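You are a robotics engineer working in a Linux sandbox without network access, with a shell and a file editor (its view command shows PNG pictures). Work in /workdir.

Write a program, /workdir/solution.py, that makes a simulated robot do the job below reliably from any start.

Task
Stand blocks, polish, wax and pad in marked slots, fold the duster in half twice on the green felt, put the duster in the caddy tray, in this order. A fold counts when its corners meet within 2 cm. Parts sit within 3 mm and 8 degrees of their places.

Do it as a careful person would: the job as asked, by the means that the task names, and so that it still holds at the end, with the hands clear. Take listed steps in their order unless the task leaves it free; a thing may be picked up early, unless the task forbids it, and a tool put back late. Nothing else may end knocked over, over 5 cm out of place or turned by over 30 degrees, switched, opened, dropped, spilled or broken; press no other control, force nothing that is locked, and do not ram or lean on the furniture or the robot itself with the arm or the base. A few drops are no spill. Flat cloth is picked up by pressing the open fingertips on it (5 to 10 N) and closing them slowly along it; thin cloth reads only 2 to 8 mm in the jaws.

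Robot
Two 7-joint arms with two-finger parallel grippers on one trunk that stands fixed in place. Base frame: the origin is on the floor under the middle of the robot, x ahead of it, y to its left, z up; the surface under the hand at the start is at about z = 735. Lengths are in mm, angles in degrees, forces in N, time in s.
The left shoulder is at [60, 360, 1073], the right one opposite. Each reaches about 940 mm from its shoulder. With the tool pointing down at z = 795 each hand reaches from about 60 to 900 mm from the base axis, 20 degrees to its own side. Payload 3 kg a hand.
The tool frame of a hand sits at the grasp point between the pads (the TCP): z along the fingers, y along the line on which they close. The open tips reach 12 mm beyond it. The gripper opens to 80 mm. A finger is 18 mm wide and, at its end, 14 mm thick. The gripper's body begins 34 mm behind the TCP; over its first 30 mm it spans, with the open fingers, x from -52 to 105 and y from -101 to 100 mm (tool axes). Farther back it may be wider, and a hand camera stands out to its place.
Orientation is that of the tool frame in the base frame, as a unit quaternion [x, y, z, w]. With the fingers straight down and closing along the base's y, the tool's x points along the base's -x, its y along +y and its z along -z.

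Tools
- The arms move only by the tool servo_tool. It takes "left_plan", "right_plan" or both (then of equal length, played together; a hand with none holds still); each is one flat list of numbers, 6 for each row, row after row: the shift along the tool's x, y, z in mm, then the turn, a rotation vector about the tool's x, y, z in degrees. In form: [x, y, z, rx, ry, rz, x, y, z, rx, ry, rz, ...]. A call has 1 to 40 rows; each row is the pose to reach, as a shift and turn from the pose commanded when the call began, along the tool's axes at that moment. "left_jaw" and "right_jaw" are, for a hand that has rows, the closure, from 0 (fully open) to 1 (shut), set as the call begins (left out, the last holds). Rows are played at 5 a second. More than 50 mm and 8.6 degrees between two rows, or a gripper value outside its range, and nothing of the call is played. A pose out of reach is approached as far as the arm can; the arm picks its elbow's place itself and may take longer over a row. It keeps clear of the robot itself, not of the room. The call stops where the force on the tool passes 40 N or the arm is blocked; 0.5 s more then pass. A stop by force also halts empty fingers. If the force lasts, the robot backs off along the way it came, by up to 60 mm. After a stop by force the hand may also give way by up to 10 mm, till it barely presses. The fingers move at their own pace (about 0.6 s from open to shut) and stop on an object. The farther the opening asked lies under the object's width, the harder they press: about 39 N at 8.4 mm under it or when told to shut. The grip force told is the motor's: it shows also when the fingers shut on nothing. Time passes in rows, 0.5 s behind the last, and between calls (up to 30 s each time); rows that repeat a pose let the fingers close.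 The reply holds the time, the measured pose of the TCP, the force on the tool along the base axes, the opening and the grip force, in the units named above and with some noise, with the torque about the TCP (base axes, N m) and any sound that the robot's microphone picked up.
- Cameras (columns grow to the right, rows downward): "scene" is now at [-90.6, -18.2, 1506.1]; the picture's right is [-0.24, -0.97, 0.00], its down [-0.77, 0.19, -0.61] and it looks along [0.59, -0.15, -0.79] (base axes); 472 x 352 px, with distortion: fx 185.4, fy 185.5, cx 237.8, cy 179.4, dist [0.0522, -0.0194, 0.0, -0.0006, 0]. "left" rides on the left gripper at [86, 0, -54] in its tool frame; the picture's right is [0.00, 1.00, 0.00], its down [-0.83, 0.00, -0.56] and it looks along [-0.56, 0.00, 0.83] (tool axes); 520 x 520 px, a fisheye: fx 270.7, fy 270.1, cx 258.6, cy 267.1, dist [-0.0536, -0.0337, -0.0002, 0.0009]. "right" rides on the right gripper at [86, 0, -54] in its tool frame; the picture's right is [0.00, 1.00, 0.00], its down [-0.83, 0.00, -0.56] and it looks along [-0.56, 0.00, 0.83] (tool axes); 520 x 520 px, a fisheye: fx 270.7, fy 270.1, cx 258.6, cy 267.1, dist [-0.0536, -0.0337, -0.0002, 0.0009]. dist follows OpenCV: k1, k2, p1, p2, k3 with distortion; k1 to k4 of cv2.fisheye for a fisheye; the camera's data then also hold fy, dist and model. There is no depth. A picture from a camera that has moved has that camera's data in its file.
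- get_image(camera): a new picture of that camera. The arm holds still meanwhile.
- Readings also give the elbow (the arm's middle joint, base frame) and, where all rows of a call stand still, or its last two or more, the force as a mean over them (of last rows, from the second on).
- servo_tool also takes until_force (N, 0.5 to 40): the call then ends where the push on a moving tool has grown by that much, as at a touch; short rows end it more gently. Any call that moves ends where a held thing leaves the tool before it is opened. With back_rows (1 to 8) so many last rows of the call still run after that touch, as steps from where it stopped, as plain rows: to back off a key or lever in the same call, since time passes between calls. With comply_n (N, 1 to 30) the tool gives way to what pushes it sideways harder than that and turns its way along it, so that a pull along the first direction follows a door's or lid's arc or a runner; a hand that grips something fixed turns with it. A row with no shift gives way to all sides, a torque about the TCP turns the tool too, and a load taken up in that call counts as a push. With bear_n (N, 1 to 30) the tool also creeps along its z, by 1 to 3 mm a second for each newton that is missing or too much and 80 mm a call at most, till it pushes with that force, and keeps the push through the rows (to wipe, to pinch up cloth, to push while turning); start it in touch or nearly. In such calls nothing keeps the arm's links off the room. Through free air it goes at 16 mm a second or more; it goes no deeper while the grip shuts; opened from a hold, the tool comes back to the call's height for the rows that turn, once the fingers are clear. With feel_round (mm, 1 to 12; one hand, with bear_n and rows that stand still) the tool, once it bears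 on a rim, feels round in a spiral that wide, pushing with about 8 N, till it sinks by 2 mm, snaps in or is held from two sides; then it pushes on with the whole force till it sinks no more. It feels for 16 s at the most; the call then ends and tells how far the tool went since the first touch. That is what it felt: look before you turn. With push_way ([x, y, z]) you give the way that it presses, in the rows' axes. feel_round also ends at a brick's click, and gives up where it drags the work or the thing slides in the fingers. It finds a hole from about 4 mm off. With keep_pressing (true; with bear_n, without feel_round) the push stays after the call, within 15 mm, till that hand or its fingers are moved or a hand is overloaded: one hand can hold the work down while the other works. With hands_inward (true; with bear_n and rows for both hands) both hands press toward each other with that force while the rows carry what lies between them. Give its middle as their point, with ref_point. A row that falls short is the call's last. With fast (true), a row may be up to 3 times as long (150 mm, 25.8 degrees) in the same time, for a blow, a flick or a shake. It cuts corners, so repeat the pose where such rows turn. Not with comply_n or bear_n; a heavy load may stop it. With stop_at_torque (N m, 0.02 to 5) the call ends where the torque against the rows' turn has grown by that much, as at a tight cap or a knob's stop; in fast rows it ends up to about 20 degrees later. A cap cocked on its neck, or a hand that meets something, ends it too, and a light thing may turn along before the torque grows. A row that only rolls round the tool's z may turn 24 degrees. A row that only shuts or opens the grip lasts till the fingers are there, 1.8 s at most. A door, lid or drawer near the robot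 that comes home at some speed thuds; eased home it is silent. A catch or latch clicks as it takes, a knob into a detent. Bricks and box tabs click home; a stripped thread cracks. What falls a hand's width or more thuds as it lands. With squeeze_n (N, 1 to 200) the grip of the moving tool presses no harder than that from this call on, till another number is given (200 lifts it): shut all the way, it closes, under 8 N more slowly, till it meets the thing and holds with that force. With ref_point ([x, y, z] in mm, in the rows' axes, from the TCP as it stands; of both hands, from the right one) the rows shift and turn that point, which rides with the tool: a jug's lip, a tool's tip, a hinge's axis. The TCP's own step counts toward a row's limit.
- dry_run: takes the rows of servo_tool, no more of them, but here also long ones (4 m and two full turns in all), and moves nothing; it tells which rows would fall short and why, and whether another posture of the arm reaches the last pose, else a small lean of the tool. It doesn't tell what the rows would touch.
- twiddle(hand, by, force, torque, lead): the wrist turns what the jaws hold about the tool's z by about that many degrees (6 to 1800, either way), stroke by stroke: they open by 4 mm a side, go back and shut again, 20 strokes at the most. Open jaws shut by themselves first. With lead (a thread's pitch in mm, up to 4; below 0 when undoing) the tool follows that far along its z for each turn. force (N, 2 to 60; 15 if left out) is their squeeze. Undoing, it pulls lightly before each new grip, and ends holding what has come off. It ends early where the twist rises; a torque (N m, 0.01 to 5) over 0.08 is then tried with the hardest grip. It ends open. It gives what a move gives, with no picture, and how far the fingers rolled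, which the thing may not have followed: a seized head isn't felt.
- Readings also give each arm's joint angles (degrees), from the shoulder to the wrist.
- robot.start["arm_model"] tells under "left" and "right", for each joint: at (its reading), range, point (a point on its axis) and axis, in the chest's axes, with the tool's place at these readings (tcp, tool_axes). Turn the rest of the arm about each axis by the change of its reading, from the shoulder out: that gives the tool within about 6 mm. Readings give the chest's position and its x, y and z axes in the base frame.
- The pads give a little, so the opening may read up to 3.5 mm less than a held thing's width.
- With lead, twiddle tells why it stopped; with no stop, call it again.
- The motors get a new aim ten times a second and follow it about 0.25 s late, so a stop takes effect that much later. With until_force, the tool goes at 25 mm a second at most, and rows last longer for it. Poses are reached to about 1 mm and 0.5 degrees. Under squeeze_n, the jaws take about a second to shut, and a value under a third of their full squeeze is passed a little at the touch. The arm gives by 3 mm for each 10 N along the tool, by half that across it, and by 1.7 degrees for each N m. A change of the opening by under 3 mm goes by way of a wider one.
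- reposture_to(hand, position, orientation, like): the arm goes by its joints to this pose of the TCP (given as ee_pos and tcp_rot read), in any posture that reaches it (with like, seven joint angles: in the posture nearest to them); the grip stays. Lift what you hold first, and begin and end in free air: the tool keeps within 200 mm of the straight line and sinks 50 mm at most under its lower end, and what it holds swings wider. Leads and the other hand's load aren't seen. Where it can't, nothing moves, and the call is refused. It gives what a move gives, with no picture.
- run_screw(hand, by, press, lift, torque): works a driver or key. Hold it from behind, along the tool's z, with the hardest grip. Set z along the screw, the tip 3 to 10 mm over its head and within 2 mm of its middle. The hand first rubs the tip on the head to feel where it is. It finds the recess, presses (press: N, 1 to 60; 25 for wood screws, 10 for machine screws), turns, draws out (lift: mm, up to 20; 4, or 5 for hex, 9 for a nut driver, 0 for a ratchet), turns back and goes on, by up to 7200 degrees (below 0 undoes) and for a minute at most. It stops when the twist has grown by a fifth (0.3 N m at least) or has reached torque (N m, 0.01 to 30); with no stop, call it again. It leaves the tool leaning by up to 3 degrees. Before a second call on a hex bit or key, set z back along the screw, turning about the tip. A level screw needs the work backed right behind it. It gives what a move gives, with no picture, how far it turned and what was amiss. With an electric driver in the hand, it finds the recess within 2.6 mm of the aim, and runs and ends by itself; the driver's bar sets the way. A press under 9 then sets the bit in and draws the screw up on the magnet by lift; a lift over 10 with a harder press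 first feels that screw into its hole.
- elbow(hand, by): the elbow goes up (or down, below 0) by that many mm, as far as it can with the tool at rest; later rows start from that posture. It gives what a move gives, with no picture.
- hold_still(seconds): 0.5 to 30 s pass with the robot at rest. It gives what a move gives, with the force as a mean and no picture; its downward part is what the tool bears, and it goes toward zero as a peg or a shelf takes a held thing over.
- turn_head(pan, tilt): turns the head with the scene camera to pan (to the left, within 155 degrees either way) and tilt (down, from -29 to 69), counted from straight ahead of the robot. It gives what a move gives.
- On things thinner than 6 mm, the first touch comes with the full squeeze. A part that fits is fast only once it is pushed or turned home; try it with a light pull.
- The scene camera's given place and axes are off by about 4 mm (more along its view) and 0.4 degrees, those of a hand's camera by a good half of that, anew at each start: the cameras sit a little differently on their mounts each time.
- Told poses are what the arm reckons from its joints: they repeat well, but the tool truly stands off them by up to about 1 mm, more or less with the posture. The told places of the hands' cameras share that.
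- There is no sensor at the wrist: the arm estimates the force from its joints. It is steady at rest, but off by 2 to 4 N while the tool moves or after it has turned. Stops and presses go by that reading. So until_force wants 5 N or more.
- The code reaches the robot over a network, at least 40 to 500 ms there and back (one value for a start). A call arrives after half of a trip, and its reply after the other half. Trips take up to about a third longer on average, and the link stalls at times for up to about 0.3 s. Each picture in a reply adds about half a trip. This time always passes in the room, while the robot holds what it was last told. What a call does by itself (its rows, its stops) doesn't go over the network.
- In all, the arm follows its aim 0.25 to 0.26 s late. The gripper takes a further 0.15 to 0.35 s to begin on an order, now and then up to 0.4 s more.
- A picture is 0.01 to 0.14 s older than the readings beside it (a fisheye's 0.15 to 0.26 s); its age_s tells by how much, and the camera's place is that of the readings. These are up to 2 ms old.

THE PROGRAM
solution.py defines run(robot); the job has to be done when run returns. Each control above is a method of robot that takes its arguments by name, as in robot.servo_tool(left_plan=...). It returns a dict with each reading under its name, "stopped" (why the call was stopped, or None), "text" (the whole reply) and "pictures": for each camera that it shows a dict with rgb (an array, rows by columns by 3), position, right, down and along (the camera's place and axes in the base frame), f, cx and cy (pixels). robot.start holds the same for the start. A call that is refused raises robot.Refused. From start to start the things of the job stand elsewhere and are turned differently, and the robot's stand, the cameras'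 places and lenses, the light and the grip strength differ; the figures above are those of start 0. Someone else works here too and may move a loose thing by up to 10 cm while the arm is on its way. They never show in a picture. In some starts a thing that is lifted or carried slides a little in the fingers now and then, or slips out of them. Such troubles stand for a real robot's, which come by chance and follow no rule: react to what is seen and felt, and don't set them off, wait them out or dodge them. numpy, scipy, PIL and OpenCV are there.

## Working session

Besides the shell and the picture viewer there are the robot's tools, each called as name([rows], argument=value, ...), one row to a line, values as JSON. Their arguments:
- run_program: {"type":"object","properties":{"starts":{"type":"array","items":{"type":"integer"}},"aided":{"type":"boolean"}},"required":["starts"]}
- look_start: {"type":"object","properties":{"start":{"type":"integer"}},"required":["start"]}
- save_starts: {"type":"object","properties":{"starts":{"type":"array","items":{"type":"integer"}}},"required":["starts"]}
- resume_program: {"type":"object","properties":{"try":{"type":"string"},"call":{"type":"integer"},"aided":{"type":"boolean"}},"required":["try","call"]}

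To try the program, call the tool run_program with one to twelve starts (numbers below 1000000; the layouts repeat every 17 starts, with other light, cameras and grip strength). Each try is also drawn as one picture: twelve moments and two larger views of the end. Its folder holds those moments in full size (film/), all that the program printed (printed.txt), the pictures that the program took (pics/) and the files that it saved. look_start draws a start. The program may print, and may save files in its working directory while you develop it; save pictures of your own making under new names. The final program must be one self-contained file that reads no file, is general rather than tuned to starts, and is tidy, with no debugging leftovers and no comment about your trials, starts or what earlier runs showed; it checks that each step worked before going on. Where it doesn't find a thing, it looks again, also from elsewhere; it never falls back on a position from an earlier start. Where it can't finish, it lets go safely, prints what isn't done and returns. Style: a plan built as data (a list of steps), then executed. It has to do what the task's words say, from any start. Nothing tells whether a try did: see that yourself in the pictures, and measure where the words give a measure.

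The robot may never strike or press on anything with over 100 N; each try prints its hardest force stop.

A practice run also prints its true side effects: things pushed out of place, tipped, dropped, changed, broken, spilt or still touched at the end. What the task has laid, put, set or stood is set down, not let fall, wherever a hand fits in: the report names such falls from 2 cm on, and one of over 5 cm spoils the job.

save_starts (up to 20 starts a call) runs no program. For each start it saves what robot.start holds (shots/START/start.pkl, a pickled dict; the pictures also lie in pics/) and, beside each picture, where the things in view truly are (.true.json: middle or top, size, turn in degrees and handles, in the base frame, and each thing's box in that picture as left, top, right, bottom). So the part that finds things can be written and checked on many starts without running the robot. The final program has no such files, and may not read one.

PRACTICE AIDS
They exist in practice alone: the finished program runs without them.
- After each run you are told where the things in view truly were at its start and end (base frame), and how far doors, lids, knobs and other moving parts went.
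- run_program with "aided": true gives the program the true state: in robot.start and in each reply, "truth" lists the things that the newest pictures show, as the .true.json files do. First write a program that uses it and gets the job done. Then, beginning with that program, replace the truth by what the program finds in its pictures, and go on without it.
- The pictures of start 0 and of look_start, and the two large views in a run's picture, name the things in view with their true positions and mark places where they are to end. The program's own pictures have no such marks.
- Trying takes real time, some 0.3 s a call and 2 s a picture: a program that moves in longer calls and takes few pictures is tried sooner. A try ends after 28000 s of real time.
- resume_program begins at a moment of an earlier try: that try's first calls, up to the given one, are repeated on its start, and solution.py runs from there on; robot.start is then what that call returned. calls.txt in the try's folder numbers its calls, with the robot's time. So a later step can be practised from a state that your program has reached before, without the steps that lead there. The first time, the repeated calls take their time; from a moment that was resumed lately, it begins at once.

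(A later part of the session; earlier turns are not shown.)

run_program(starts=[106,107,108,109,110,111,112,113,114,115])

```text
start 106: the program ran to its end; ended at 762 s after 437 calls; force stops 0; side effects: none; picture: runs/107_start106/film.png
truly, at the start (base frame, mm): purple sanding block middle [336.0, 137.0, 765.0], turned 4.0 degrees; red sanding block middle [459.0, 110.0, 765.0], turned 147.0 degrees; orange sanding block middle [533.0, 113.0, 765.0], turned 74.0 degrees; green sanding block middle [307.0, 223.0, 765.0], turned -150.0 degrees; blue sanding block middle [397.0, 117.0, 765.0], turned 22.0 degrees; polish bottle middle [421.0, 239.0, 782.0], turned 91.0 degrees; wax tin middle [535.0, 170.0, 762.0], turned -102.0 degrees; buffing pad middle [352.0, 28.0, 775.0], turned 10.0 degrees; duster middle [670.0, 108.0, 751.0], its own corners [[597.0, 179.0, 740.0], [685.0, 197.0, 736.0], [668.0, 49.0, 736.0], [594.0, 54.0, 738.0]], 24% lying open; green felt top [464.0, -106.0, 737.0], turned 90.0 degrees; caddy tray top [576.0, -436.0, 741.0], turned -90.0 degrees; finishing caddy middle [492.0, -436.0, 752.0], turned -90.0 degrees
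truly, at the end (base frame, mm): purple sanding block middle [343.0, -342.0, 773.0], turned -90.0 degrees; red sanding block middle [342.0, -389.0, 773.0], turned 90.0 degrees; orange sanding block middle [341.0, -437.0, 773.0], turned 90.0 degrees; green sanding block middle [342.0, -483.0, 773.0], turned 90.0 degrees; blue sanding block middle [342.0, -530.0, 773.0], turned -90.0 degrees; polish bottle middle [421.0, -358.0, 790.0], turned 91.0 degrees; wax tin middle [421.0, -436.0, 770.0], turned -101.0 degrees; buffing pad middle [421.0, -514.0, 781.0], turned 11.0 degrees; duster middle [576.0, -438.0, 744.0], its own corners [[636.0, -368.0, 750.0], [636.0, -365.0, 743.0], [641.0, -370.0, 743.0], [642.0, -369.0, 742.0]], 26% lying open; green felt top [464.0, -106.0, 737.0], turned 90.0 degrees; caddy tray top [576.0, -436.0, 741.0], turned -90.0 degrees; finishing caddy middle [492.0, -436.0, 752.0], turned -90.0 degrees; blue work t-shirt middle [429.0, -849.0, 785.0], its own corners (two of the hem, then the upper outer ends) [[386.0, -947.0, 741.0], [405.0, -915.0, 740.0], [469.0, -945.0, 769.0], [454.0, -945.0, 743.0]], the middle of its top edge [451.0, -790.0, 818.0], 12% lying open; washing basket middle [435.0, -845.0, 777.0], turned 180.0 degrees
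Done: find the felt and the caddy.
Done: stand the sanding blocks in their slots.
Done: stand the polish in its slot.
Done: stand the wax in its slot.
Done: stand the pad in its slot.
Done: spread the duster on the felt.
Done: fold the duster in half.
Done: fold the duster in half again.
Done: put the duster in the tray.

start 107: the program ran to its end; ended at 2196 s after 892 calls; force stops 0; side effects: none; picture: runs/107_start107/film.png
truly, at the start (base frame, mm): purple sanding block middle [350.0, 288.0, 765.0], turned 142.0 degrees; red sanding block middle [363.0, 6.0, 767.0], turned -132.0 degrees; orange sanding block middle [386.0, 96.0, 767.0], turned -68.0 degrees; green sanding block middle [445.0, 261.0, 765.0], turned -101.0 degrees; blue sanding block middle [362.0, 212.0, 765.0], turned -18.0 degrees; polish bottle middle [569.0, 281.0, 782.0], turned -148.0 degrees; wax tin middle [550.0, 202.0, 762.0], turned 34.0 degrees; buffing pad middle [416.0, 202.0, 773.0], turned -87.0 degrees; duster middle [731.0, 172.0, 750.0], its own corners [[668.0, 201.0, 736.0], [706.0, 272.0, 741.0], [779.0, 92.0, 736.0], [670.0, 134.0, 736.0]], 26% lying open; green felt top [514.0, -56.0, 737.0], turned 90.0 degrees; caddy tray top [626.0, -386.0, 741.0], turned -90.0 degrees; finishing caddy middle [542.0, -386.0, 752.0], turned -90.0 degrees
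truly, at the end (base frame, mm): purple sanding block middle [392.0, -293.0, 773.0], turned 90.0 degrees; red sanding block middle [392.0, -339.0, 773.0], turned -90.0 degrees; orange sanding block middle [392.0, -386.0, 773.0], turned -90.0 degrees; green sanding block middle [391.0, -433.0, 773.0], turned -90.0 degrees; blue sanding block middle [392.0, -480.0, 773.0], turned -90.0 degrees; polish bottle middle [472.0, -309.0, 790.0], turned -147.0 degrees; wax tin middle [471.0, -386.0, 770.0], turned 34.0 degrees; buffing pad middle [471.0, -465.0, 781.0], turned -87.0 degrees; duster middle [519.0, 214.0, 748.0], its own corners [[504.0, 227.0, 735.0], [534.0, 219.0, 742.0], [591.0, 107.0, 738.0], [457.0, 121.0, 738.0]], 28% lying open; green felt top [514.0, -56.0, 737.0], turned 90.0 degrees; caddy tray top [626.0, -386.0, 741.0], turned -90.0 degrees; finishing caddy middle [542.0, -386.0, 752.0], turned -90.0 degrees; blue work t-shirt middle [479.0, -799.0, 785.0], its own corners (two of the hem, then the upper outer ends) [[436.0, -897.0, 741.0], [455.0, -865.0, 740.0], [519.0, -895.0, 769.0], [504.0, -895.0, 743.0]], the middle of its top edge [501.0, -740.0, 818.0], 12% lying open; washing basket middle [485.0, -795.0, 777.0], turned 180.0 degrees
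truly, parts that move: door lever turns from 0 (shut) to 40 (open) degrees: -0 at the start, -0 to -0 on the way, -0 at the end
Done: find the felt and the caddy.
Done: stand the sanding blocks in their slots.
Done: stand the polish in its slot.
Done: stand the wax in its slot.
Done: stand the pad in its slot.
Done: spread the duster on the felt.
Done: fold the duster in half.
The right arm keeps its posture: it found no way there; nothing moved
Failed to fold the duster in half again: the corners of the second fold do not meet.
Done: spread the duster on the felt.
Done: fold the duster in half.
Failed to fold the duster in half again: the corners of the second fold do not meet.
Failed to spread the duster on the felt: the duster would not lie flat.
Failed to spread the duster on the felt: the duster would not lie flat.
Failed to spread the duster on the felt: the duster would not lie flat.
Failed to spread the duster on the felt: the duster would not lie flat.
Failed to spread the duster on the felt: the duster would not lie flat.
Not done: spread the duster on the felt.
Not done: fold the duster in half.
Not done: fold the duster in half again.
Not done: put the duster in the tray.

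start 108: the program ran to its end; ended at 748 s after 386 calls; force stops 0; side effects: none; picture: runs/107_start108/film.png
truly, at the start (base frame, mm): purple sanding block middle [469.0, 210.0, 765.0], turned -27.0 degrees; red sanding block middle [333.0, 209.0, 765.0], turned -158.0 degrees; orange sanding block middle [507.0, 52.0, 767.0], turned 106.0 degrees; green sanding block middle [577.0, 293.0, 765.0], turned 170.0 degrees; blue sanding block middle [464.0, -14.0, 767.0], turned -150.0 degrees; polish bottle middle [513.0, 300.0, 782.0], turned -78.0 degrees; wax tin middle [579.0, 198.0, 762.0], turned -159.0 degrees; buffing pad middle [408.0, 298.0, 773.0], turned 161.0 degrees; duster middle [750.0, 211.0, 751.0], its own corners [[669.0, 294.0, 736.0], [746.0, 308.0, 741.0], [794.0, 108.0, 736.0], [662.0, 193.0, 741.0]], 26% lying open; green felt top [514.0, -56.0, 737.0], turned 90.0 degrees; caddy tray top [626.0, -386.0, 741.0], turned -90.0 degrees; finishing caddy middle [542.0, -386.0, 752.0], turned -90.0 degrees
truly, at the end (base frame, mm): purple sanding block middle [392.0, -292.0, 773.0], turned -90.0 degrees; red sanding block middle [392.0, -338.0, 773.0], turned 90.0 degrees; orange sanding block middle [392.0, -385.0, 773.0], turned 90.0 degrees; green sanding block middle [393.0, -433.0, 773.0], turned 90.0 degrees; blue sanding block middle [393.0, -479.0, 773.0], turned -90.0 degrees; polish bottle middle [471.0, -308.0, 790.0], turned -73.0 degrees; wax tin middle [471.0, -386.0, 770.0], turned -159.0 degrees; buffing pad middle [472.0, -465.0, 781.0], turned 162.0 degrees; duster middle [631.0, -392.0, 744.0], its own corners [[688.0, -314.0, 744.0], [702.0, -326.0, 742.0], [702.0, -330.0, 742.0], [688.0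, -318.0, 745.0]], 26% lying open; green felt top [514.0, -56.0, 737.0], turned 90.0 degrees; caddy tray top [626.0, -386.0, 741.0], turned -90.0 degrees; finishing caddy middle [542.0, -386.0, 752.0], turned -90.0 degrees; blue work t-shirt middle [479.0, -798.0, 785.0], its own corners (two of the hem, then the upper outer ends) [[436.0, -897.0, 741.0], [455.0, -865.0, 740.0], [519.0, -895.0, 769.0], [505.0, -895.0, 743.0]], the middle of its top edge [501.0, -740.0, 818.0], 12% lying open; washing basket middle [485.0, -795.0, 777.0], turned -180.0 degrees
Done: find the felt and the caddy.
Done: stand the sanding blocks in their slots.
Done: stand the polish in its slot.
Done: stand the wax in its slot.
Done: stand the pad in its slot.
Done: spread the duster on the felt.
Done: fold the duster in half.
Done: fold the duster in half again.
Done: put the duster in the tray.

start 109: the program ran to its end; ended at 700 s after 324 calls; force stops 0; side effects: none; picture: runs/107_start109/film.png
truly, at the start (base frame, mm): purple sanding block middle [439.0, 9.0, 767.0], turned 112.0 degrees; red sanding block middle [386.0, 312.0, 765.0], turned -84.0 degrees; orange sanding block middle [430.0, 191.0, 765.0], turned 70.0 degrees; green sanding block middle [613.0, 90.0, 767.0], turned 9.0 degrees; blue sanding block middle [402.0, 254.0, 765.0], turned 56.0 degrees; polish bottle middle [506.0, 222.0, 782.0], turned -86.0 degrees; wax tin middle [485.0, 295.0, 762.0], turned -162.0 degrees; buffing pad middle [403.0, 74.0, 775.0], turned 58.0 degrees; duster middle [738.0, 214.0, 750.0], its own corners [[668.0, 256.0, 736.0], [725.0, 311.0, 736.0], [766.0, 134.0, 736.0], [676.0, 130.0, 736.0]], 25% lying open; green felt top [514.0, -56.0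, 737.0], turned 90.0 degrees; caddy tray top [626.0, -386.0, 741.0], turned -90.0 degrees; finishing caddy middle [542.0, -386.0, 752.0], turned -90.0 degrees
truly, at the end (base frame, mm): purple sanding block middle [392.0, -292.0, 773.0], turned 90.0 degrees; red sanding block middle [392.0, -339.0, 773.0], turned -90.0 degrees; orange sanding block middle [392.0, -385.0, 773.0], turned 90.0 degrees; green sanding block middle [393.0, -433.0, 773.0], turned -90.0 degrees; blue sanding block middle [392.0, -480.0, 773.0], turned 90.0 degrees; polish bottle middle [471.0, -309.0, 790.0], turned -85.0 degrees; wax tin middle [471.0, -386.0, 770.0], turned -163.0 degrees; buffing pad middle [471.0, -464.0, 781.0], turned 58.0 degrees; duster middle [626.0, -387.0, 744.0], its own corners [[686.0, -319.0, 758.0], [683.0, -312.0, 747.0], [693.0, -318.0, 743.0], [693.0, -317.0, 742.0]], 26% lying open; green felt top [514.0, -56.0, 737.0], turned 90.0 degrees; caddy tray top [626.0, -386.0, 741.0], turned -90.0 degrees; finishing caddy middle [542.0, -386.0, 752.0], turned -90.0 degrees; blue work t-shirt middle [479.0, -798.0, 785.0], its own corners (two of the hem, then the upper outer ends) [[436.0, -897.0, 741.0], [455.0, -865.0, 740.0], [519.0, -895.0, 769.0], [505.0, -895.0, 743.0]], the middle of its top edge [501.0, -740.0, 818.0], 12% lying open; washing basket middle [485.0, -795.0, 777.0], turned -180.0 degrees
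Done: find the felt and the caddy.
Done: stand the sanding blocks in their slots.
Done: stand the polish in its slot.
Done: stand the wax in its slot.
Done: stand the pad in its slot.
Done: spread the duster on the felt.
Done: fold the duster in half.
Done: fold the duster in half again.
Done: put the duster in the tray.

start 110: the program ran to its end; ended at 1114 s after 524 calls; force stops 0; side effects: none; picture: runs/107_start110/film.png
truly, at the start (base frame, mm): purple sanding block middle [515.0, 131.0, 765.0], turned 112.0 degrees; red sanding block middle [372.0, 81.0, 765.0], turned 175.0 degrees; orange sanding block middle [437.0, 70.0, 765.0], turned -103.0 degrees; green sanding block middle [461.0, -34.0, 767.0], turned 120.0 degrees; blue sanding block middle [668.0, -34.0, 767.0], turned -112.0 degrees; polish bottle middle [662.0, 186.0, 782.0], turned -52.0 degrees; wax tin middle [626.0, 94.0, 762.0], turned 32.0 degrees; buffing pad middle [567.0, -63.0, 775.0], turned 69.0 degrees; duster middle [772.0, 54.0, 752.0], its own corners [[701.0, 139.0, 745.0], [786.0, 150.0, 736.0], [789.0, -40.0, 736.0], [682.0, 39.0, 736.0]], 26% lying open; green felt top [564.0, -156.0, 737.0], turned 90.0 degrees; caddy tray top [676.0, -486.0, 741.0], turned -90.0 degrees; finishing caddy middle [592.0, -486.0, 752.0], turned -90.0 degrees
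truly, at the end (base frame, mm): purple sanding block middle [443.0, -392.0, 773.0], turned 90.0 degrees; red sanding block middle [443.0, -439.0, 773.0], turned 90.0 degrees; orange sanding block middle [442.0, -486.0, 773.0], turned -89.0 degrees; green sanding block middle [443.0, -532.0, 773.0], turned 90.0 degrees; blue sanding block middle [442.0, -579.0, 773.0], turned -90.0 degrees; polish bottle middle [521.0, -408.0, 790.0], turned -53.0 degrees; wax tin middle [521.0, -486.0, 770.0], turned 33.0 degrees; buffing pad middle [522.0, -563.0, 781.0], turned 69.0 degrees; duster middle [678.0, -487.0, 744.0], its own corners [[749.0, -418.0, 742.0], [746.0, -419.0, 743.0], [745.0, -416.0, 743.0], [738.0, -423.0, 745.0]], 25% lying open; green felt top [564.0, -156.0, 737.0], turned 90.0 degrees; caddy tray top [676.0, -486.0, 741.0], turned -90.0 degrees; finishing caddy middle [592.0, -486.0, 752.0], turned -90.0 degrees; blue work t-shirt middle [529.0, -898.0, 785.0], its own corners (two of the hem, then the upper outer ends) [[486.0, -997.0, 741.0], [505.0, -965.0, 740.0], [569.0, -995.0, 769.0], [555.0, -995.0, 743.0]], the middle of its top edge [551.0, -840.0, 818.0], 12% lying open; washing basket middle [535.0, -895.0, 777.0], turned -180.0 degrees
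Done: find the felt and the caddy.
Done: stand the sanding blocks in their slots.
Done: stand the polish in its slot.
Done: stand the wax in its slot.
Done: stand the pad in its slot.
Done: spread the duster on the felt.
Done: fold the duster in half.
Done: fold the duster in half again.
Done: put the duster in the tray.

start 111: the program ran to its end; ended at 627 s after 334 calls; force stops 0; side effects: none; picture: runs/107_start111/film.png
truly, at the start (base frame, mm): purple sanding block middle [393.0, 41.0, 767.0], turned 11.0 degrees; red sanding block middle [567.0, 193.0, 765.0], turned 150.0 degrees; orange sanding block middle [454.0, 271.0, 765.0], turned -173.0 degrees; green sanding block middle [417.0, 148.0, 765.0], turned -68.0 degrees; blue sanding block middle [352.0, 112.0, 767.0], turned 22.0 degrees; polish bottle middle [589.0, 264.0, 782.0], turned -179.0 degrees; wax tin middle [555.0, 14.0, 764.0], turned -127.0 degrees; buffing pad middle [342.0, 267.0, 773.0], turned -147.0 degrees; duster middle [753.0, 173.0, 750.0], its own corners [[685.0, 246.0, 736.0], [768.0, 266.0, 741.0], [788.0, 73.0, 736.0], [672.0, 134.0, 737.0]], 26% lying open; green felt top [514.0, -56.0, 737.0], turned 90.0 degrees; caddy tray top [626.0, -386.0, 741.0], turned -90.0 degrees; finishing caddy middle [542.0, -386.0, 752.0], turned -90.0 degrees; door lever middle [922.0, 512.0, 1021.0], turned to -0.0 degrees (shut 0.0, open 40.0)
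truly, at the end (base frame, mm): purple sanding block middle [392.0, -292.0, 773.0], turned -91.0 degrees; red sanding block middle [392.0, -339.0, 773.0], turned 90.0 degrees; orange sanding block middle [392.0, -386.0, 773.0], turned 90.0 degrees; green sanding block middle [392.0, -432.0, 773.0], turned -90.0 degrees; blue sanding block middle [393.0, -480.0, 773.0], turned -89.0 degrees; polish bottle middle [471.0, -308.0, 790.0], turned -179.0 degrees; wax tin middle [471.0, -386.0, 770.0], turned -127.0 degrees; buffing pad middle [472.0, -464.0, 781.0], turned -145.0 degrees; duster middle [623.0, -388.0, 744.0], its own corners [[681.0, -312.0, 749.0], [675.0, -311.0, 747.0], [689.0, -317.0, 745.0], [687.0, -315.0, 742.0]], 25% lying open; green felt top [514.0, -56.0, 737.0], turned 90.0 degrees; caddy tray top [626.0, -386.0, 741.0], turned -90.0 degrees; finishing caddy middle [542.0, -386.0, 752.0], turned -90.0 degrees; blue work t-shirt middle [479.0, -798.0, 785.0], its own corners (two of the hem, then the upper outer ends) [[436.0, -897.0, 741.0], [455.0, -865.0, 740.0], [519.0, -895.0, 769.0], [505.0, -895.0, 743.0]], the middle of its top edge [501.0, -740.0, 818.0], 12% lying open; washing basket middle [485.0, -795.0, 777.0], turned -180.0 degrees
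truly, parts that move: door lever turns from 0 (shut) to 40 (open) degrees: -0 at the start, -0 to -0 on the way, -0 at the end
Done: find the felt and the caddy.
Done: stand the sanding blocks in their slots.
Done: stand the polish in its slot.
Done: stand the wax in its slot.
Done: stand the pad in its slot.
Done: spread the duster on the felt.
Done: fold the duster in half.
Done: fold the duster in half again.
Done: put the duster in the tray.

start 112: the program ran to its end; ended at 1935 s after 918 calls; force stops 8, the hardest at 42 N; side effects: none; picture: runs/107_start112/film.png
truly, at the start (base frame, mm): purple sanding block middle [474.0, 217.0, 765.0], turned -129.0 degrees; red sanding block middle [305.0, 163.0, 765.0], turned 21.0 degrees; orange sanding block middle [409.0, 230.0, 765.0], turned -162.0 degrees; green sanding block middle [359.0, 227.0, 765.0], turned 18.0 degrees; blue sanding block middle [398.0, 36.0, 767.0], turned -60.0 degrees; polish bottle middle [376.0, 148.0, 782.0], turned 29.0 degrees; wax tin middle [452.0, 148.0, 762.0], turned 79.0 degrees; buffing pad middle [557.0, -80.0, 775.0], turned 86.0 degrees; duster middle [687.0, 144.0, 752.0], its own corners [[641.0, 221.0, 737.0], [730.0, 230.0, 743.0], [677.0, 56.0, 736.0], [599.0, 133.0, 736.0]], 25% lying open; green felt top [464.0, -106.0, 737.0], turned 90.0 degrees; caddy tray top [576.0, -436.0, 741.0], turned -90.0 degrees; finishing caddy middle [492.0, -436.0, 752.0], turned -90.0 degrees
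truly, at the end (base frame, mm): purple sanding block middle [342.0, -342.0, 773.0], turned -90.0 degrees; red sanding block middle [341.0, -388.0, 773.0], turned -90.0 degrees; orange sanding block middle [343.0, -436.0, 773.0], turned 90.0 degrees; green sanding block middle [341.0, -482.0, 773.0], turned -91.0 degrees; blue sanding block middle [343.0, -529.0, 773.0], turned -90.0 degrees; polish bottle middle [421.0, -359.0, 790.0], turned 29.0 degrees; wax tin middle [421.0, -435.0, 770.0], turned 79.0 degrees; buffing pad middle [421.0, -515.0, 781.0], turned 86.0 degrees; duster middle [620.0, 13.0, 740.0], its own corners [[609.0, -107.0, 741.0], [697.0, 149.0, 747.0], [484.0, 123.0, 739.0], [553.0, -93.0, 750.0]], 65% lying open; green felt top [464.0, -106.0, 737.0], turned 90.0 degrees; caddy tray top [576.0, -436.0, 741.0], turned -90.0 degrees; finishing caddy middle [492.0, -436.0, 752.0], turned -90.0 degrees; blue work t-shirt middle [429.0, -849.0, 785.0], its own corners (two of the hem, then the upper outer ends) [[386.0, -947.0, 741.0], [405.0, -915.0, 740.0], [469.0, -945.0, 769.0], [454.0, -945.0, 743.0]], the middle of its top edge [451.0, -790.0, 818.0], 12% lying open; washing basket middle [435.0, -845.0, 777.0], turned 180.0 degrees
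Done: find the felt and the caddy.
Done: stand the sanding blocks in their slots.
Done: stand the polish in its slot.
Done: stand the wax in its slot.
Done: stand the pad in its slot.
Done: spread the duster on the felt.
Done: fold the duster in half.
Failed to fold the duster in half again: the corners of the second fold do not meet.
Failed to spread the duster on the felt: the duster would not lie flat.
Failed to spread the duster on the felt: the duster would not lie flat.
Failed to spread the duster on the felt: the duster would not lie flat.
Failed to spread the duster on the felt: the duster would not lie flat.
Failed to spread the duster on the felt: the duster would not lie flat.
Failed to spread the duster on the felt: the duster would not lie flat.
Not done: spread the duster on the felt.
Not done: fold the duster in half.
Not done: fold the duster in half again.
Not done: put the duster in the tray.

start 113: the program ran to its end; ended at 747 s after 379 calls; force stops 0; side effects: none; picture: runs/107_start113/film.png
truly, at the start (base frame, mm): purple sanding block middle [378.0, 11.0, 767.0], turned 9.0 degrees; red sanding block middle [509.0, 240.0, 765.0], turned -142.0 degrees; orange sanding block middle [416.0, 279.0, 765.0], turned 173.0 degrees; green sanding block middle [484.0, 55.0, 767.0], turned 94.0 degrees; blue sanding block middle [489.0, 173.0, 765.0], turned -102.0 degrees; polish bottle middle [570.0, 246.0, 782.0], turned -79.0 degrees; wax tin middle [401.0, 190.0, 762.0], turned 154.0 degrees; buffing pad middle [311.0, 203.0, 773.0], turned -74.0 degrees; duster middle [684.0, 224.0, 752.0], its own corners [[620.0, 305.0, 736.0], [704.0, 322.0, 746.0], [693.0, 132.0, 736.0], [584.0, 206.0, 736.0]], 26%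 lying open; green felt top [464.0, -56.0, 737.0], turned 90.0 degrees; caddy tray top [576.0, -386.0, 741.0], turned -90.0 degrees; finishing caddy middle [492.0, -386.0, 752.0], turned -90.0 degrees
truly, at the end (base frame, mm): purple sanding block middle [342.0, -291.0, 773.0], turned -90.0 degrees; red sanding block middle [342.0, -339.0, 773.0], turned -90.0 degrees; orange sanding block middle [342.0, -386.0, 773.0], turned 90.0 degrees; green sanding block middle [342.0, -433.0, 773.0], turned 90.0 degrees; blue sanding block middle [342.0, -479.0, 773.0], turned 90.0 degrees; polish bottle middle [421.0, -308.0, 790.0], turned -79.0 degrees; wax tin middle [421.0, -387.0, 770.0], turned 132.0 degrees; buffing pad middle [421.0, -465.0, 781.0], turned -74.0 degrees; duster middle [577.0, -388.0, 744.0], its own corners [[640.0, -316.0, 751.0], [634.0, -313.0, 745.0], [641.0, -317.0, 743.0], [643.0, -316.0, 742.0]], 26% lying open; green felt top [464.0, -56.0, 737.0], turned 90.0 degrees; caddy tray top [576.0, -386.0, 741.0], turned -90.0 degrees; finishing caddy middle [492.0, -386.0, 752.0], turned -90.0 degrees; blue work t-shirt middle [429.0, -798.0, 785.0], its own corners (two of the hem, then the upper outer ends) [[386.0, -897.0, 741.0], [405.0, -865.0, 740.0], [469.0, -895.0, 769.0], [455.0, -895.0, 743.0]], the middle of its top edge [451.0, -740.0, 818.0], 12% lying open; washing basket middle [435.0, -795.0, 777.0], turned -180.0 degrees
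Done: find the felt and the caddy.
Done: stand the sanding blocks in their slots.
Done: stand the polish in its slot.
Done: stand the wax in its slot.
Done: stand the pad in its slot.
Done: spread the duster on the felt.
Done: fold the duster in half.
Done: fold the duster in half again.
Done: put the duster in the tray.

start 114: the program ran to its end; ended at 1042 s after 489 calls; force stops 0; side effects: none; picture: runs/107_start114/film.png
truly, at the start (base frame, mm): purple sanding block middle [583.0, -57.0, 767.0], turned 124.0 degrees; red sanding block middle [527.0, 90.0, 765.0], turned 53.0 degrees; orange sanding block middle [281.0, 64.0, 765.0], turned -139.0 degrees; green sanding block middle [306.0, -72.0, 767.0], turned -172.0 degrees; blue sanding block middle [435.0, 172.0, 765.0], turned -121.0 degrees; polish bottle middle [527.0, -121.0, 784.0], turned -158.0 degrees; wax tin middle [399.0, 98.0, 762.0], turned -66.0 degrees; buffing pad middle [349.0, -4.0, 775.0], turned -73.0 degrees; duster middle [718.0, 95.0, 751.0], its own corners [[634.0, 149.0, 744.0], [710.0, 194.0, 738.0], [763.0, 4.0, 736.0], [652.0, 46.0, 737.0]], 28% lying open; green felt top [464.0, -156.0, 737.0], turned 90.0 degrees; caddy tray top [576.0, -486.0, 741.0], turned -90.0 degrees; door lever middle [872.0, 412.0, 1021.0], turned to -0.0 degrees (shut 0.0, open 40.0); finishing caddy middle [492.0, -486.0, 752.0], turned -90.0 degrees
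truly, at the end (base frame, mm): purple sanding block middle [343.0, -391.0, 773.0], turned 90.0 degrees; red sanding block middle [342.0, -439.0, 773.0], turned 90.0 degrees; orange sanding block middle [342.0, -486.0, 773.0], turned 90.0 degrees; green sanding block middle [343.0, -533.0, 773.0], turned 90.0 degrees; blue sanding block middle [342.0, -579.0, 773.0], turned -90.0 degrees; polish bottle middle [421.0, -408.0, 790.0], turned -158.0 degrees; wax tin middle [421.0, -487.0, 770.0], turned -65.0 degrees; buffing pad middle [421.0, -563.0, 781.0], turned -71.0 degrees; duster middle [574.0, -491.0, 744.0], its own corners [[632.0, -417.0, 747.0], [640.0, -421.0, 742.0], [639.0, -419.0, 742.0], [627.0, -413.0, 742.0]], 25% lying open; green felt top [464.0, -156.0, 737.0], turned 90.0 degrees; caddy tray top [576.0, -486.0, 741.0], turned -90.0 degrees; finishing caddy middle [492.0, -486.0, 752.0], turned -90.0 degrees; blue work t-shirt middle [429.0, -898.0, 785.0], its own corners (two of the hem, then the upper outer ends) [[386.0, -997.0, 741.0], [405.0, -965.0, 740.0], [469.0, -995.0, 769.0], [455.0, -995.0, 743.0]], the middle of its top edge [451.0, -840.0, 818.0], 12% lying open; washing basket middle [435.0, -895.0, 777.0], turned -180.0 degrees
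truly, parts that move: door lever turns from 0 (shut) to 40 (open) degrees: -0 at the start, -0 to -0 on the way, -0 at the end
Done: find the felt and the caddy.
Done: stand the sanding blocks in their slots.
Done: stand the polish in its slot.
Done: stand the wax in its slot.
Done: stand the pad in its slot.
Done: spread the duster on the felt.
Done: fold the duster in half.
Done: fold the duster in half again.
Done: put the duster in the tray.

start 115: the program ran to its end; ended at 779 s after 379 calls; force stops 0; side effects: none; picture: runs/107_start115/film.png
truly, at the start (base frame, mm): purple sanding block middle [643.0, 34.0, 767.0], turned -102.0 degrees; red sanding block middle [432.0, 234.0, 765.0], turned 16.0 degrees; orange sanding block middle [505.0, -8.0, 767.0], turned 131.0 degrees; green sanding block middle [376.0, 179.0, 765.0], turned 156.0 degrees; blue sanding block middle [562.0, -18.0, 767.0], turned -174.0 degrees; polish bottle middle [537.0, 286.0, 782.0], turned -90.0 degrees; wax tin middle [603.0, 224.0, 762.0], turned -98.0 degrees; buffing pad middle [509.0, 216.0, 773.0], turned -117.0 degrees; duster middle [732.0, 153.0, 752.0], its own corners [[671.0, 233.0, 740.0], [758.0, 247.0, 742.0], [738.0, 58.0, 736.0], [642.0, 115.0, 738.0]], 26% lying open; green felt top [514.0, -56.0, 737.0], turned 90.0 degrees; caddy tray top [626.0, -386.0, 741.0], turned -90.0 degrees; finishing caddy middle [542.0, -386.0, 752.0], turned -90.0 degrees
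truly, at the end (base frame, mm): purple sanding block middle [392.0, -292.0, 773.0], turned -89.0 degrees; red sanding block middle [392.0, -338.0, 773.0], turned -90.0 degrees; orange sanding block middle [392.0, -386.0, 773.0], turned 90.0 degrees; green sanding block middle [392.0, -433.0, 773.0], turned 90.0 degrees; blue sanding block middle [392.0, -480.0, 773.0], turned 90.0 degrees; polish bottle middle [471.0, -309.0, 790.0], turned -91.0 degrees; wax tin middle [472.0, -387.0, 770.0], turned -99.0 degrees; buffing pad middle [471.0, -464.0, 781.0], turned -117.0 degrees; duster middle [629.0, -395.0, 744.0], its own corners [[693.0, -318.0, 746.0], [687.0, -322.0, 744.0], [698.0, -324.0, 743.0], [694.0, -329.0, 742.0]], 26% lying open; green felt top [514.0, -56.0, 737.0], turned 90.0 degrees; caddy tray top [626.0, -386.0, 741.0], turned -90.0 degrees; finishing caddy middle [542.0, -386.0, 752.0], turned -90.0 degrees; blue work t-shirt middle [479.0, -798.0, 785.0], its own corners (two of the hem, then the upper outer ends) [[436.0, -897.0, 741.0], [455.0, -865.0, 740.0], [519.0, -895.0, 769.0], [505.0, -895.0, 743.0]], the middle of its top edge [501.0, -740.0, 818.0], 12% lying open; washing basket middle [485.0, -795.0, 777.0], turned -180.0 degrees
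Done: find the felt and the caddy.
Done: stand the sanding blocks in their slots.
Done: stand the polish in its slot.
Done: stand the wax in its slot.
Done: stand the pad in its slot.
Done: spread the duster on the felt.
Done: fold the duster in half.
Done: fold the duster in half again.
Done: put the duster in the tray.
```

```bash
cd /workdir/dev; ls ../runs/107_start107/pics | tail -5; cat ../runs/107_start107/pics/$(ls ../runs/107_start107/pics | grep json | tail -1) | head -c 700; echo; sed -n 1,45p src/20_view.py; for s in 106 107 108 109 110 111 112 113 114 115; do echo -n "$s $(stat -c %y ../runs/107_start$s/film.png | cut -c12-16) "; done
```

```text
938_left.png
954_right.json
954_right.png
956_right.json
956_right.png
{"position": [443.2, -106.3, 1067.2], "right": [0.003, 1.0, 0.0013], "down": [0.9434, -0.0032, 0.3318], "along": [0.3318, 0.0003, -0.9434], "f": 270.7, "cx": 258.6, "cy": 267.1, "fy": 270.1, "dist": [-0.0536, -0.0337, -0.0002, 0.0009], "model": "fisheye", "age_s": 0.176}
# ---------------------------------------------------------------- pictures

# name: hue, hue tolerance, lowest and highest saturation
COLOURS = {
    "purple": (268, 20, 0.34, 1.0), "red": (2, 10, 0.58, 1.0), "orange": (28, 7, 0.67, 1.0),
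    "green": (126, 18, 0.47, 1.0), "blue": (216, 14, 0.44, 1.0), "pink": (346, 20, 0.25, 0.52),
    "yellow": (47, 10, 0.52, 1.0), "wood": (33, 9, 0.33, 0.68), "felt": (138, 28, 0.20, 0.62),
}
FINGER = [(x, y, z) for z, half, ys in ((14, 11, (-1, 16)), (-6, 12, (-1, 20)), (-22, 14, (2, 28)), (-36, 14, (2, 28)))
          for x in (-half, half) for y in ys]


class View:
    """One picture, with the means to look up points of the room in it."""

    def __init__(self, picture, tool=None, opening=0.0, mount_error=np.zeros(6)):
        self.rgb = np.asarray(picture["rgb"])
        self.lens = np.asarray(picture["dist"], float)
        self.fisheye = picture["model"] == "fisheye"
        self.focal = np.array([picture["f"], picture["fy"]])
        self.middle = np.array([picture["cx"], picture["cy"]])
        self.told = Pose(np.array(picture["position"], float),
                         np.array([picture["right"], picture["down"], picture["along"]], float).T)
        self.tool, self.opening = tool, opening
        self.eye = self.remounted(mount_error)
        self.colours = {}

    def remounted(self, mount_error):
        return self.told.nudged(mount_error, self.told.axes)

    def project(self, points, eye=None):
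        local = (eye or self.eye).inverse(points)
        k = self.lens
        if self.fisheye:
            off = norm(local[..., :2]) + 1e-9
            angle = np.minimum(np.arctan2(off, local[..., 2]), 1.3)
            flat = local[..., :2] * (angle * np.polyval([*k[3::-1], 1.0], angle ** 2) / off)[..., None]
        else:
            flat = local[..., :2] / np.maximum(local[..., 2:], 1.0)
            flat = flat * np.polyval([k[4], k[1], k[0], 1.0], np.minimum(norm(flat) ** 2, 3.0))[..., None]
        return flat * self.focal + self.middle

    def silhouette(self, points):
        mask = np.zeros(self.rgb.shape[:2], np.uint8)
        cv2.fillConvexPoly(mask, cv2.convexHull(self.project(points).round().astype(np.int32)), 1)
106 00:00 107 00:00 108 00:00 109 00:00 110 00:00 111 00:00 112 00:00 113 00:00 114 00:00 115 00:00 
```

```bash
cd /workdir; ls runs | tail -15; cmp solution.py dev/sol_107.py && echo same; wc -l solution.py; cat dev/src/65_duster.py
```

```text
104_start97
104_start98
104_start99
105_start102
106_start102
107_start106
107_start107
107_start108
107_start109
107_start110
107_start111
107_start112
107_start113
107_start114
107_start115
same
2274 solution.py
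# ---------------------------------------------------------------- folding the duster

class Folder:
    """Spreads the duster on the felt, folds it and puts it away."""
    HALF = DUSTER_SIDE / 2
    CROSSING = (-75.0, 15.0)  # where on the felt the two folds cross

    def __init__(self, arms, bench):
        self.arms, self.bench, self.hands = arms, bench, ClothHands(arms, bench)
        self.misses = []
        self.rounds = iter(range(18))  # of spreading, for the whole job

    def spot(self, x, y):
        return self.bench.felt((x, y, 0.0))[:2]

    def floor(self, x, y):
        """A spot of the place for spreading: between the arms and far out, since near a shoulder they press roughly."""
        return np.array([min(self.spot(112, 0)[0], 600.0) + x, y])

    def stand_by(self, hand):
        goal = tool_pose((420, 470 * SIDE[hand] - 80, TABLE_Z + 250))
        if not self.arms.is_at(hand, goal):
            self.arms.travel({hand: goal})
            self.arms.ease(hand, goal)

    def outline(self, views):
        bench = self.bench
        spots = bench.ground(bench.felt.place[:2] + grid(np.arange(-300, 400, 2), np.arange(-520, 460, 2)))
        return Outline(views, spots + 2 * UP, bench.clouds().values())

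    def look(self, place):
        """The duster's outline, seen from over the place, and from further ones while it isn't seen whole."""
        views = []
        for hand, eye in (("right", place), ("left", self.spot(110, 230)), ("right", self.spot(40, -200))):
            self.stand_by(OTHER[hand])
            self.arms.ease(hand)
            views.append(self.bench.view_from(hand, Pose(at(eye, FELT_Z), np.eye(3)), (-20, 0, 335), pitch=12.0))
            outline = self.outline(views)
            if outline.is_whole and norm(outline.points.mean(0) - eye) < 200:
                break
        if outline.share < 0.05:
            raise StepFailed("the duster is nowhere to be seen")
        return outline

    def look_past(self, holder):
        """The duster's outline as the free hand sees it."""
        return self.outline([self.bench.view_from(OTHER[holder], self.bench.felt, (-70, 25 - 70 * SIDE[holder], 330))])

    def spread(self):
        """Brings out an edge of the duster and lays it out by that till it lies flat.

        Where the near left corner is tucked under, it is laid out once more: the first fold then bares that corner.
        """
        passes, squared, turned = 0, False, False
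        for _ in self.rounds:
            outline = self.look(self.floor(0, 0))
            tools = self.best_of(self.edge_pinches(outline))
            blunt = [hand for hand, tool in reversed(tools.items()) if not self.uncurl(hand, tool)]
            if squared and outline.is_flat and (turned or "left" not in blunt):
                return
            promising = tools and passes < (4 if outline.share > 0.78 else 2)
            passes, squared, turned = passes + 1 if promising else 0, False, "left" in blunt
            if not promising:
                self.bring_out_edge(outline)
            elif self.take(tools):
                squared = self.hang_up() and self.lay_out(self.hands.tauten(), ClothHands.ARC)
            self.set_down()
        raise StepFailed("the duster would not lie flat")

    def uncurl(self, hand, tool):
        """Bends back the corner by that tool if it is curled, which shows as a blunt tip from low outside.

        Tells whether the tip is sharp in the end.
        """
        self.stand_by(OTHER[hand])
        inward = way(yaw_of(hand, tool) + 45 * SIDE[hand])
        corner = Pose(at(tool.place[:2] - 42 * inward, FELT_Z), spin(heading(inward)))
        for tries_left in (2, 1, 0):
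            close_up = self.outline([self.bench.view_from(hand, corner, (-120, 0, 190), pitch=0.0)])
            ends = close_up.cut_across(corner.place[:2], inward) if close_up.share > 0.02 else np.zeros((2, 2))
            width = norm(ends[1] - ends[0])
            sharp = width < 27.0 - 2.5 * tries_left
            if sharp or not tries_left:
                return sharp
            self.hands.bend_back(hand, ends.mean(0) - 0.6 * width * inward, inward)

    def bring_out_edge(self, outline):
        """Hung up and laid down, the cloth trails a corner. Stretched by one edge of that, it bares the other one."""
        tools = self.best_of(self.rim_pinches(outline))
        for hand in tools:
            self.stand_by(OTHER[hand])
            if (self.take(tools) and self.draw_out(hand)
                    and any(self.take_trailing(hand) for _ in range(2)) and self.hang_up()):
                self.lay_out(self.hands.span()[1] + 12.0, ClothHands.SLOPE)

    def take_trailing(self, holder):
        """The free hand takes an edge that trails from the other one. Tells whether that worked."""
        held = self.arms.pose(holder).place[:2]
        return self.take(self.best_of(self.trailing_pinches(self.look_past(holder), OTHER[holder], held)))

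    def rim_pinches(self, outline):
        """Merits and tools for one hand: smooth places by the rim, best close to a corner."""
        rim = outline.rim
        for point, inward in zip(rim[::4], across(unit(np.roll(rim, -14, 0) - np.roll(rim, 14, 0)))[::4]):
            tool = tool_pose(at(point + 19 * inward, 0.0), heading(inward))
            by_corner = max(corner.likeness * ramp(norm(point - corner.tip), 100, 45) for corner in outline.corners)
            merit = (outline.footing(tool) / 10 - 4 * outline.roughness(tool) + outline.share * by_corner
                     - point[0] / 150 - self.missed(tool.place[:2]))
            yield from ((merit, {"left": tool}), (merit - 1.0, {"right": tool}))

    def trailing_pinches(self, outline, hand, held):
        """Merits and tools for the hand: well along an edge, best the far one, of the corner that trails farthest.

        What runs towards the place where the cloth is held is a fold and no edge.
        """
        for corner, side in itertools.product(outline.corners, (1, -1)):
            for point in outline.edge_from(corner, side)[12:-9][:55:3]:
                along = unit(point - corner.tip)
                place = point + 14 * side * across(along)
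                tool = tool_pose(at(place, 0.0), heading(place - point))
                merit = (2 * norm(corner.tip - held) + 30 * corner.likeness + norm(point - corner.tip)
                         + 4 * min(outline.footing(tool), 0) - 35 * side * SIDE[hand] - 40 * self.missed(place))
                if norm(place - held) > 175 and along @ unit(held - corner.tip) < 0.9:
                    yield merit, {hand: tool}

    def edge_pinches(self, outline):
        """Merits and tools for both hands: the corners of a near side."""
        for left, right in outline.near_sides():
            along = unit(right.tip - left.tip)
            ends = [self.best_of(self.end_pinches(outline, hand, corner.tip, along * SIDE[hand], SIDE[hand]))
                    for hand, corner in zip(HANDS, (left, right))]
            if all(ends) and min(left.likeness, right.likeness) > np.interp(outline.share, (0.4, 0.55), (0.8, 0.2)):
                lacking = abs(DUSTER_SIDE - norm(right.tip - left.tip))
                yield left.likeness + right.likeness - along[1] - lacking / 25, ends[0] | ends[1]

    def end_pinches(self, outline, hand, tip, along, side):
        """Merits and tools by the tip of an edge, which has the cloth on its left (side 1) or its right (side -1)."""
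        inset, inward = grid(np.arange(26, 44, 4), np.arange(12, 54, 4)).reshape(-1, 2), side * across(along)
        spots = tip + inset @ [along, inward]
        outer, inner = (outline.depth(spots + finger * inward) for finger in (-27, 27))
        costs = inset[:, 0] + 4 * abs(outer - 5) + 4 * np.maximum(14 - inner, 0) + 20 * self.missed(spots)
        return [(-cost, {hand: tool_pose(at(spot, 0.0), heading(along))})
                for spot, cost in zip(spots, costs) if cost < 130]

    def missed(self, places):
        """How often a pinch has missed at about these places."""
        return sum(norm(places - miss) < 9.0 for miss in self.misses)

    def best_of(self, choices):
        """The tools of the highest merit that have room."""
        return next((tools for _, tools in sorted(choices, key=lambda choice: -choice[0])
                     if all(map(self.hands.has_room, tools, tools.values())) and self.hands.keep_apart(tools)), {})

    def take(self, tools):
        """Pinches up the cloth. Tells whether that worked; if not, the hands are lifted off."""
        if not tools or self.hands.pinch(tools):
            return bool(tools)
        self.misses += [tool.place[:2] for hand, tool in tools.items() if not self.hands.holds(hand)]
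        self.hands.release(list(tools))
        return False

    def hang_up(self):
        middle, gap, axis = self.hands.span()
        return (self.hands.carry(hand_pair(middle, FELT_Z + 150, gap, axis))
                and self.hands.carry(hand_pair(self.floor(-200, 0), FELT_Z + 310, gap), 20.0))

    def lay_out(self, gap, course):
        """Lays down the cloth that hangs from both hands and drags it on, which draws out what is tucked under it.

        Tells whether the hands kept hold.
        """
        def tools_at(distance, z):
            return hand_pair(self.floor(distance - 230, 10), z, gap)

        laid = self.hands.lay(tools_at, 270.0, course, 50.0)
        if laid:
            self.hands.release(HANDS, (30, 0))
        return laid

    def draw_out(self, hand):
        """Hangs up the cloth by the hand that holds it and lays it out long. Tells whether the hand kept hold."""
        arms, hands = self.arms, self.hands
        start, towards = {"left": (self.floor(-85, self.spot(0, -65)[1]), 90.0),
                          "right": (self.spot(-150, 150), -43.0)}[hand]

        def tools_at(distance, z):
            return {hand: tool_pose(at(start + distance * way(towards), z), towards + 180)}

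        lifted = arms.pose(hand).at_height(max(arms.pose(hand).place[2], FELT_Z + 260))
        return (hands.carry({hand: lifted}, 20.0) and hands.carry(tools_at(0, FELT_Z + 410), 25.0)
                and hands.lay(tools_at, 375.0, hands.SLOPE))

    def back_off(self, hand):
        """Takes an empty hand straight away from the other one, then to its own side."""
        _, gap, axis = self.hands.span()
        if gap < 260:
            self.arms.move({hand: self.arms.pose(hand).shifted(at(way(axis), 0.0) * SIDE[hand] * (gap - 260))})
        self.stand_by(hand)

    def set_down(self):
        """Lays the cloth down if a hand holds it, and lets go."""
        for hand in self.hands.holders()[:1]:
            if self.arms.pose(hand).place[2] > FELT_Z + 32:
                self.hands.release([OTHER[hand]])
                self.back_off(OTHER[hand])
                self.draw_out(hand)
        shut = [hand for hand in HANDS if self.arms.opening(hand) < 17.0]
        if shut:
            self.hands.release(shut)
        self.back_off("left")

    def fold_once(self):
        """Both hands lift the cloth by its middle line and lay it down doubled. The right one keeps hold."""
        hands, outline = self.hands, self.look(self.floor(0, 0))
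        if not outline.is_flat:
            raise StepFailed("the duster no longer lies flat")
        left, right = map(outline.on_rim, outline.rung(self.HALF))
        middle, gap, axis = (left + right) / 2, norm(right - left) - 13.0, heading(right - left)

        def tools_at(distance, z):
            return hand_pair(self.spot(*self.CROSSING) + (300 - distance, 0), z, gap, lean=15 * ramp(distance, 120, 0))

        if not (hands.pinch(hand_pair(middle, 0.0, gap - 4.0, axis))
                and hands.carry(hand_pair(middle, FELT_Z + 165, gap, axis))
                and hands.carry(tools_at(0, FELT_Z + 185)) and hands.lay(tools_at, self.HALF, hands.ARC, 118.0)):
            raise StepFailed("the hands did not keep hold of the duster")
        hands.release(["left"], 35 * way(180))
        outline = self.look_past("right")
        if not outline.is_halved:
            raise StepFailed("the corners of the first fold do not meet")
        hands.bend_back("left", outline.quad(0)[1].apex + 9 * way(-135), way(-135), 6.5)

    def fold_twice(self):
        """The right hand takes its end of the first fold in an arc to the other end, which rolls its half over."""
        pivot = self.spot(*self.CROSSING)
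        length = norm(self.arms.pose("right").place[:2] - pivot)

        def tool(angle):
            height = np.interp(angle, (0, 8, 25, 60, 110, 158, 178), (0, 30, 60, 60, 30, 22, 4))
            radius = np.sqrt(length ** 2 - height ** 2) + np.interp(angle, (0, 30, 135, 178), (0, -6, -6, 8))
            return tool_pose(at(pivot + radius * way(angle - 90), FELT_Z + 19 + height), 90 + 0.8 * angle)

        self.stand_by("left")
        if self.arms.follow({"right": [tool(angle) for angle in np.linspace(0, 178, 25)[1:]]}):
            raise StepFailed("the hand did not keep hold of the duster")
        self.hands.release(["right"], 35 * way(180))
        self.square_up()

    def square_up(self):
        """Draws the duster a little way by its second fold, which evens its layers, and checks its corners."""
        for _ in range(3):
            outline = self.look(self.spot(10, 40))
            if not outline.is_quartered(slack=12.0):
                break
            fold = self.second_fold(outline)
            if self.draw(fold, [fold @ tool_pose((0, -35, 40)), fold @ tool_pose((0, -55, 23))]):
                break
        if not self.look(self.spot(10, 0)).is_quartered():
            raise StepFailed("the corners of the second fold do not meet")

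    def second_fold(self, outline):
        middle, yaw = outline.right_edge()
        return Pose(self.bench.ground(middle), spin(yaw))

    def draw(self, fold, route, onward=(0.0, 0.0)):
        """Takes the duster by the fold, draws it low through the poses and lets go. Tells whether it came along."""
        hands = self.hands
        came = hands.scoop("right", fold) and hands.carry_along("right", [fold @ tool_pose((0, -10, 48)), *route])
        if came:
            hands.release(["right"], onward)
        self.set_down()
        return came

    def look_into_tray(self):
        self.stand_by("left")
        view = self.bench.view_from("right", self.bench.caddy, (10, 0, 260), pitch=10.0)
        self.bench.track_caddy(view)
        return self.outline([view])

    def put_away(self):
        """Draws the folded duster over the rim into the tray, and again if it is left behind still folded."""
        for _ in range(5):
            outline = self.look_into_tray()
            tray = self.bench.caddy @ Pose(Caddy.TRAY, np.eye(3))
            offsets = tray.inverse(at(outline.points, 0.0))[:, :2]
            inside = outline.share > 0.1 and (abs(offsets) < Caddy.TRAY_SIZE / 2).all()
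            outline = outline if inside else self.look(self.spot(10, 0))
            if not outline.is_quartered(slack=4.0 * inside):
                raise StepFailed("the duster has come unfolded")
            if inside:
                return
            fold = self.second_fold(outline)
            route = [tray @ tool_pose((0, y, z)) for y, z in ((170, 59), (60, 59), (-10, 44), (-65, 21))
                     if y < tray.inverse(fold.place)[1] - 20]
            self.draw(fold, route, -20 * tray.axes[:2, 1])
        raise StepFailed("the hand did not keep hold of the duster")
```

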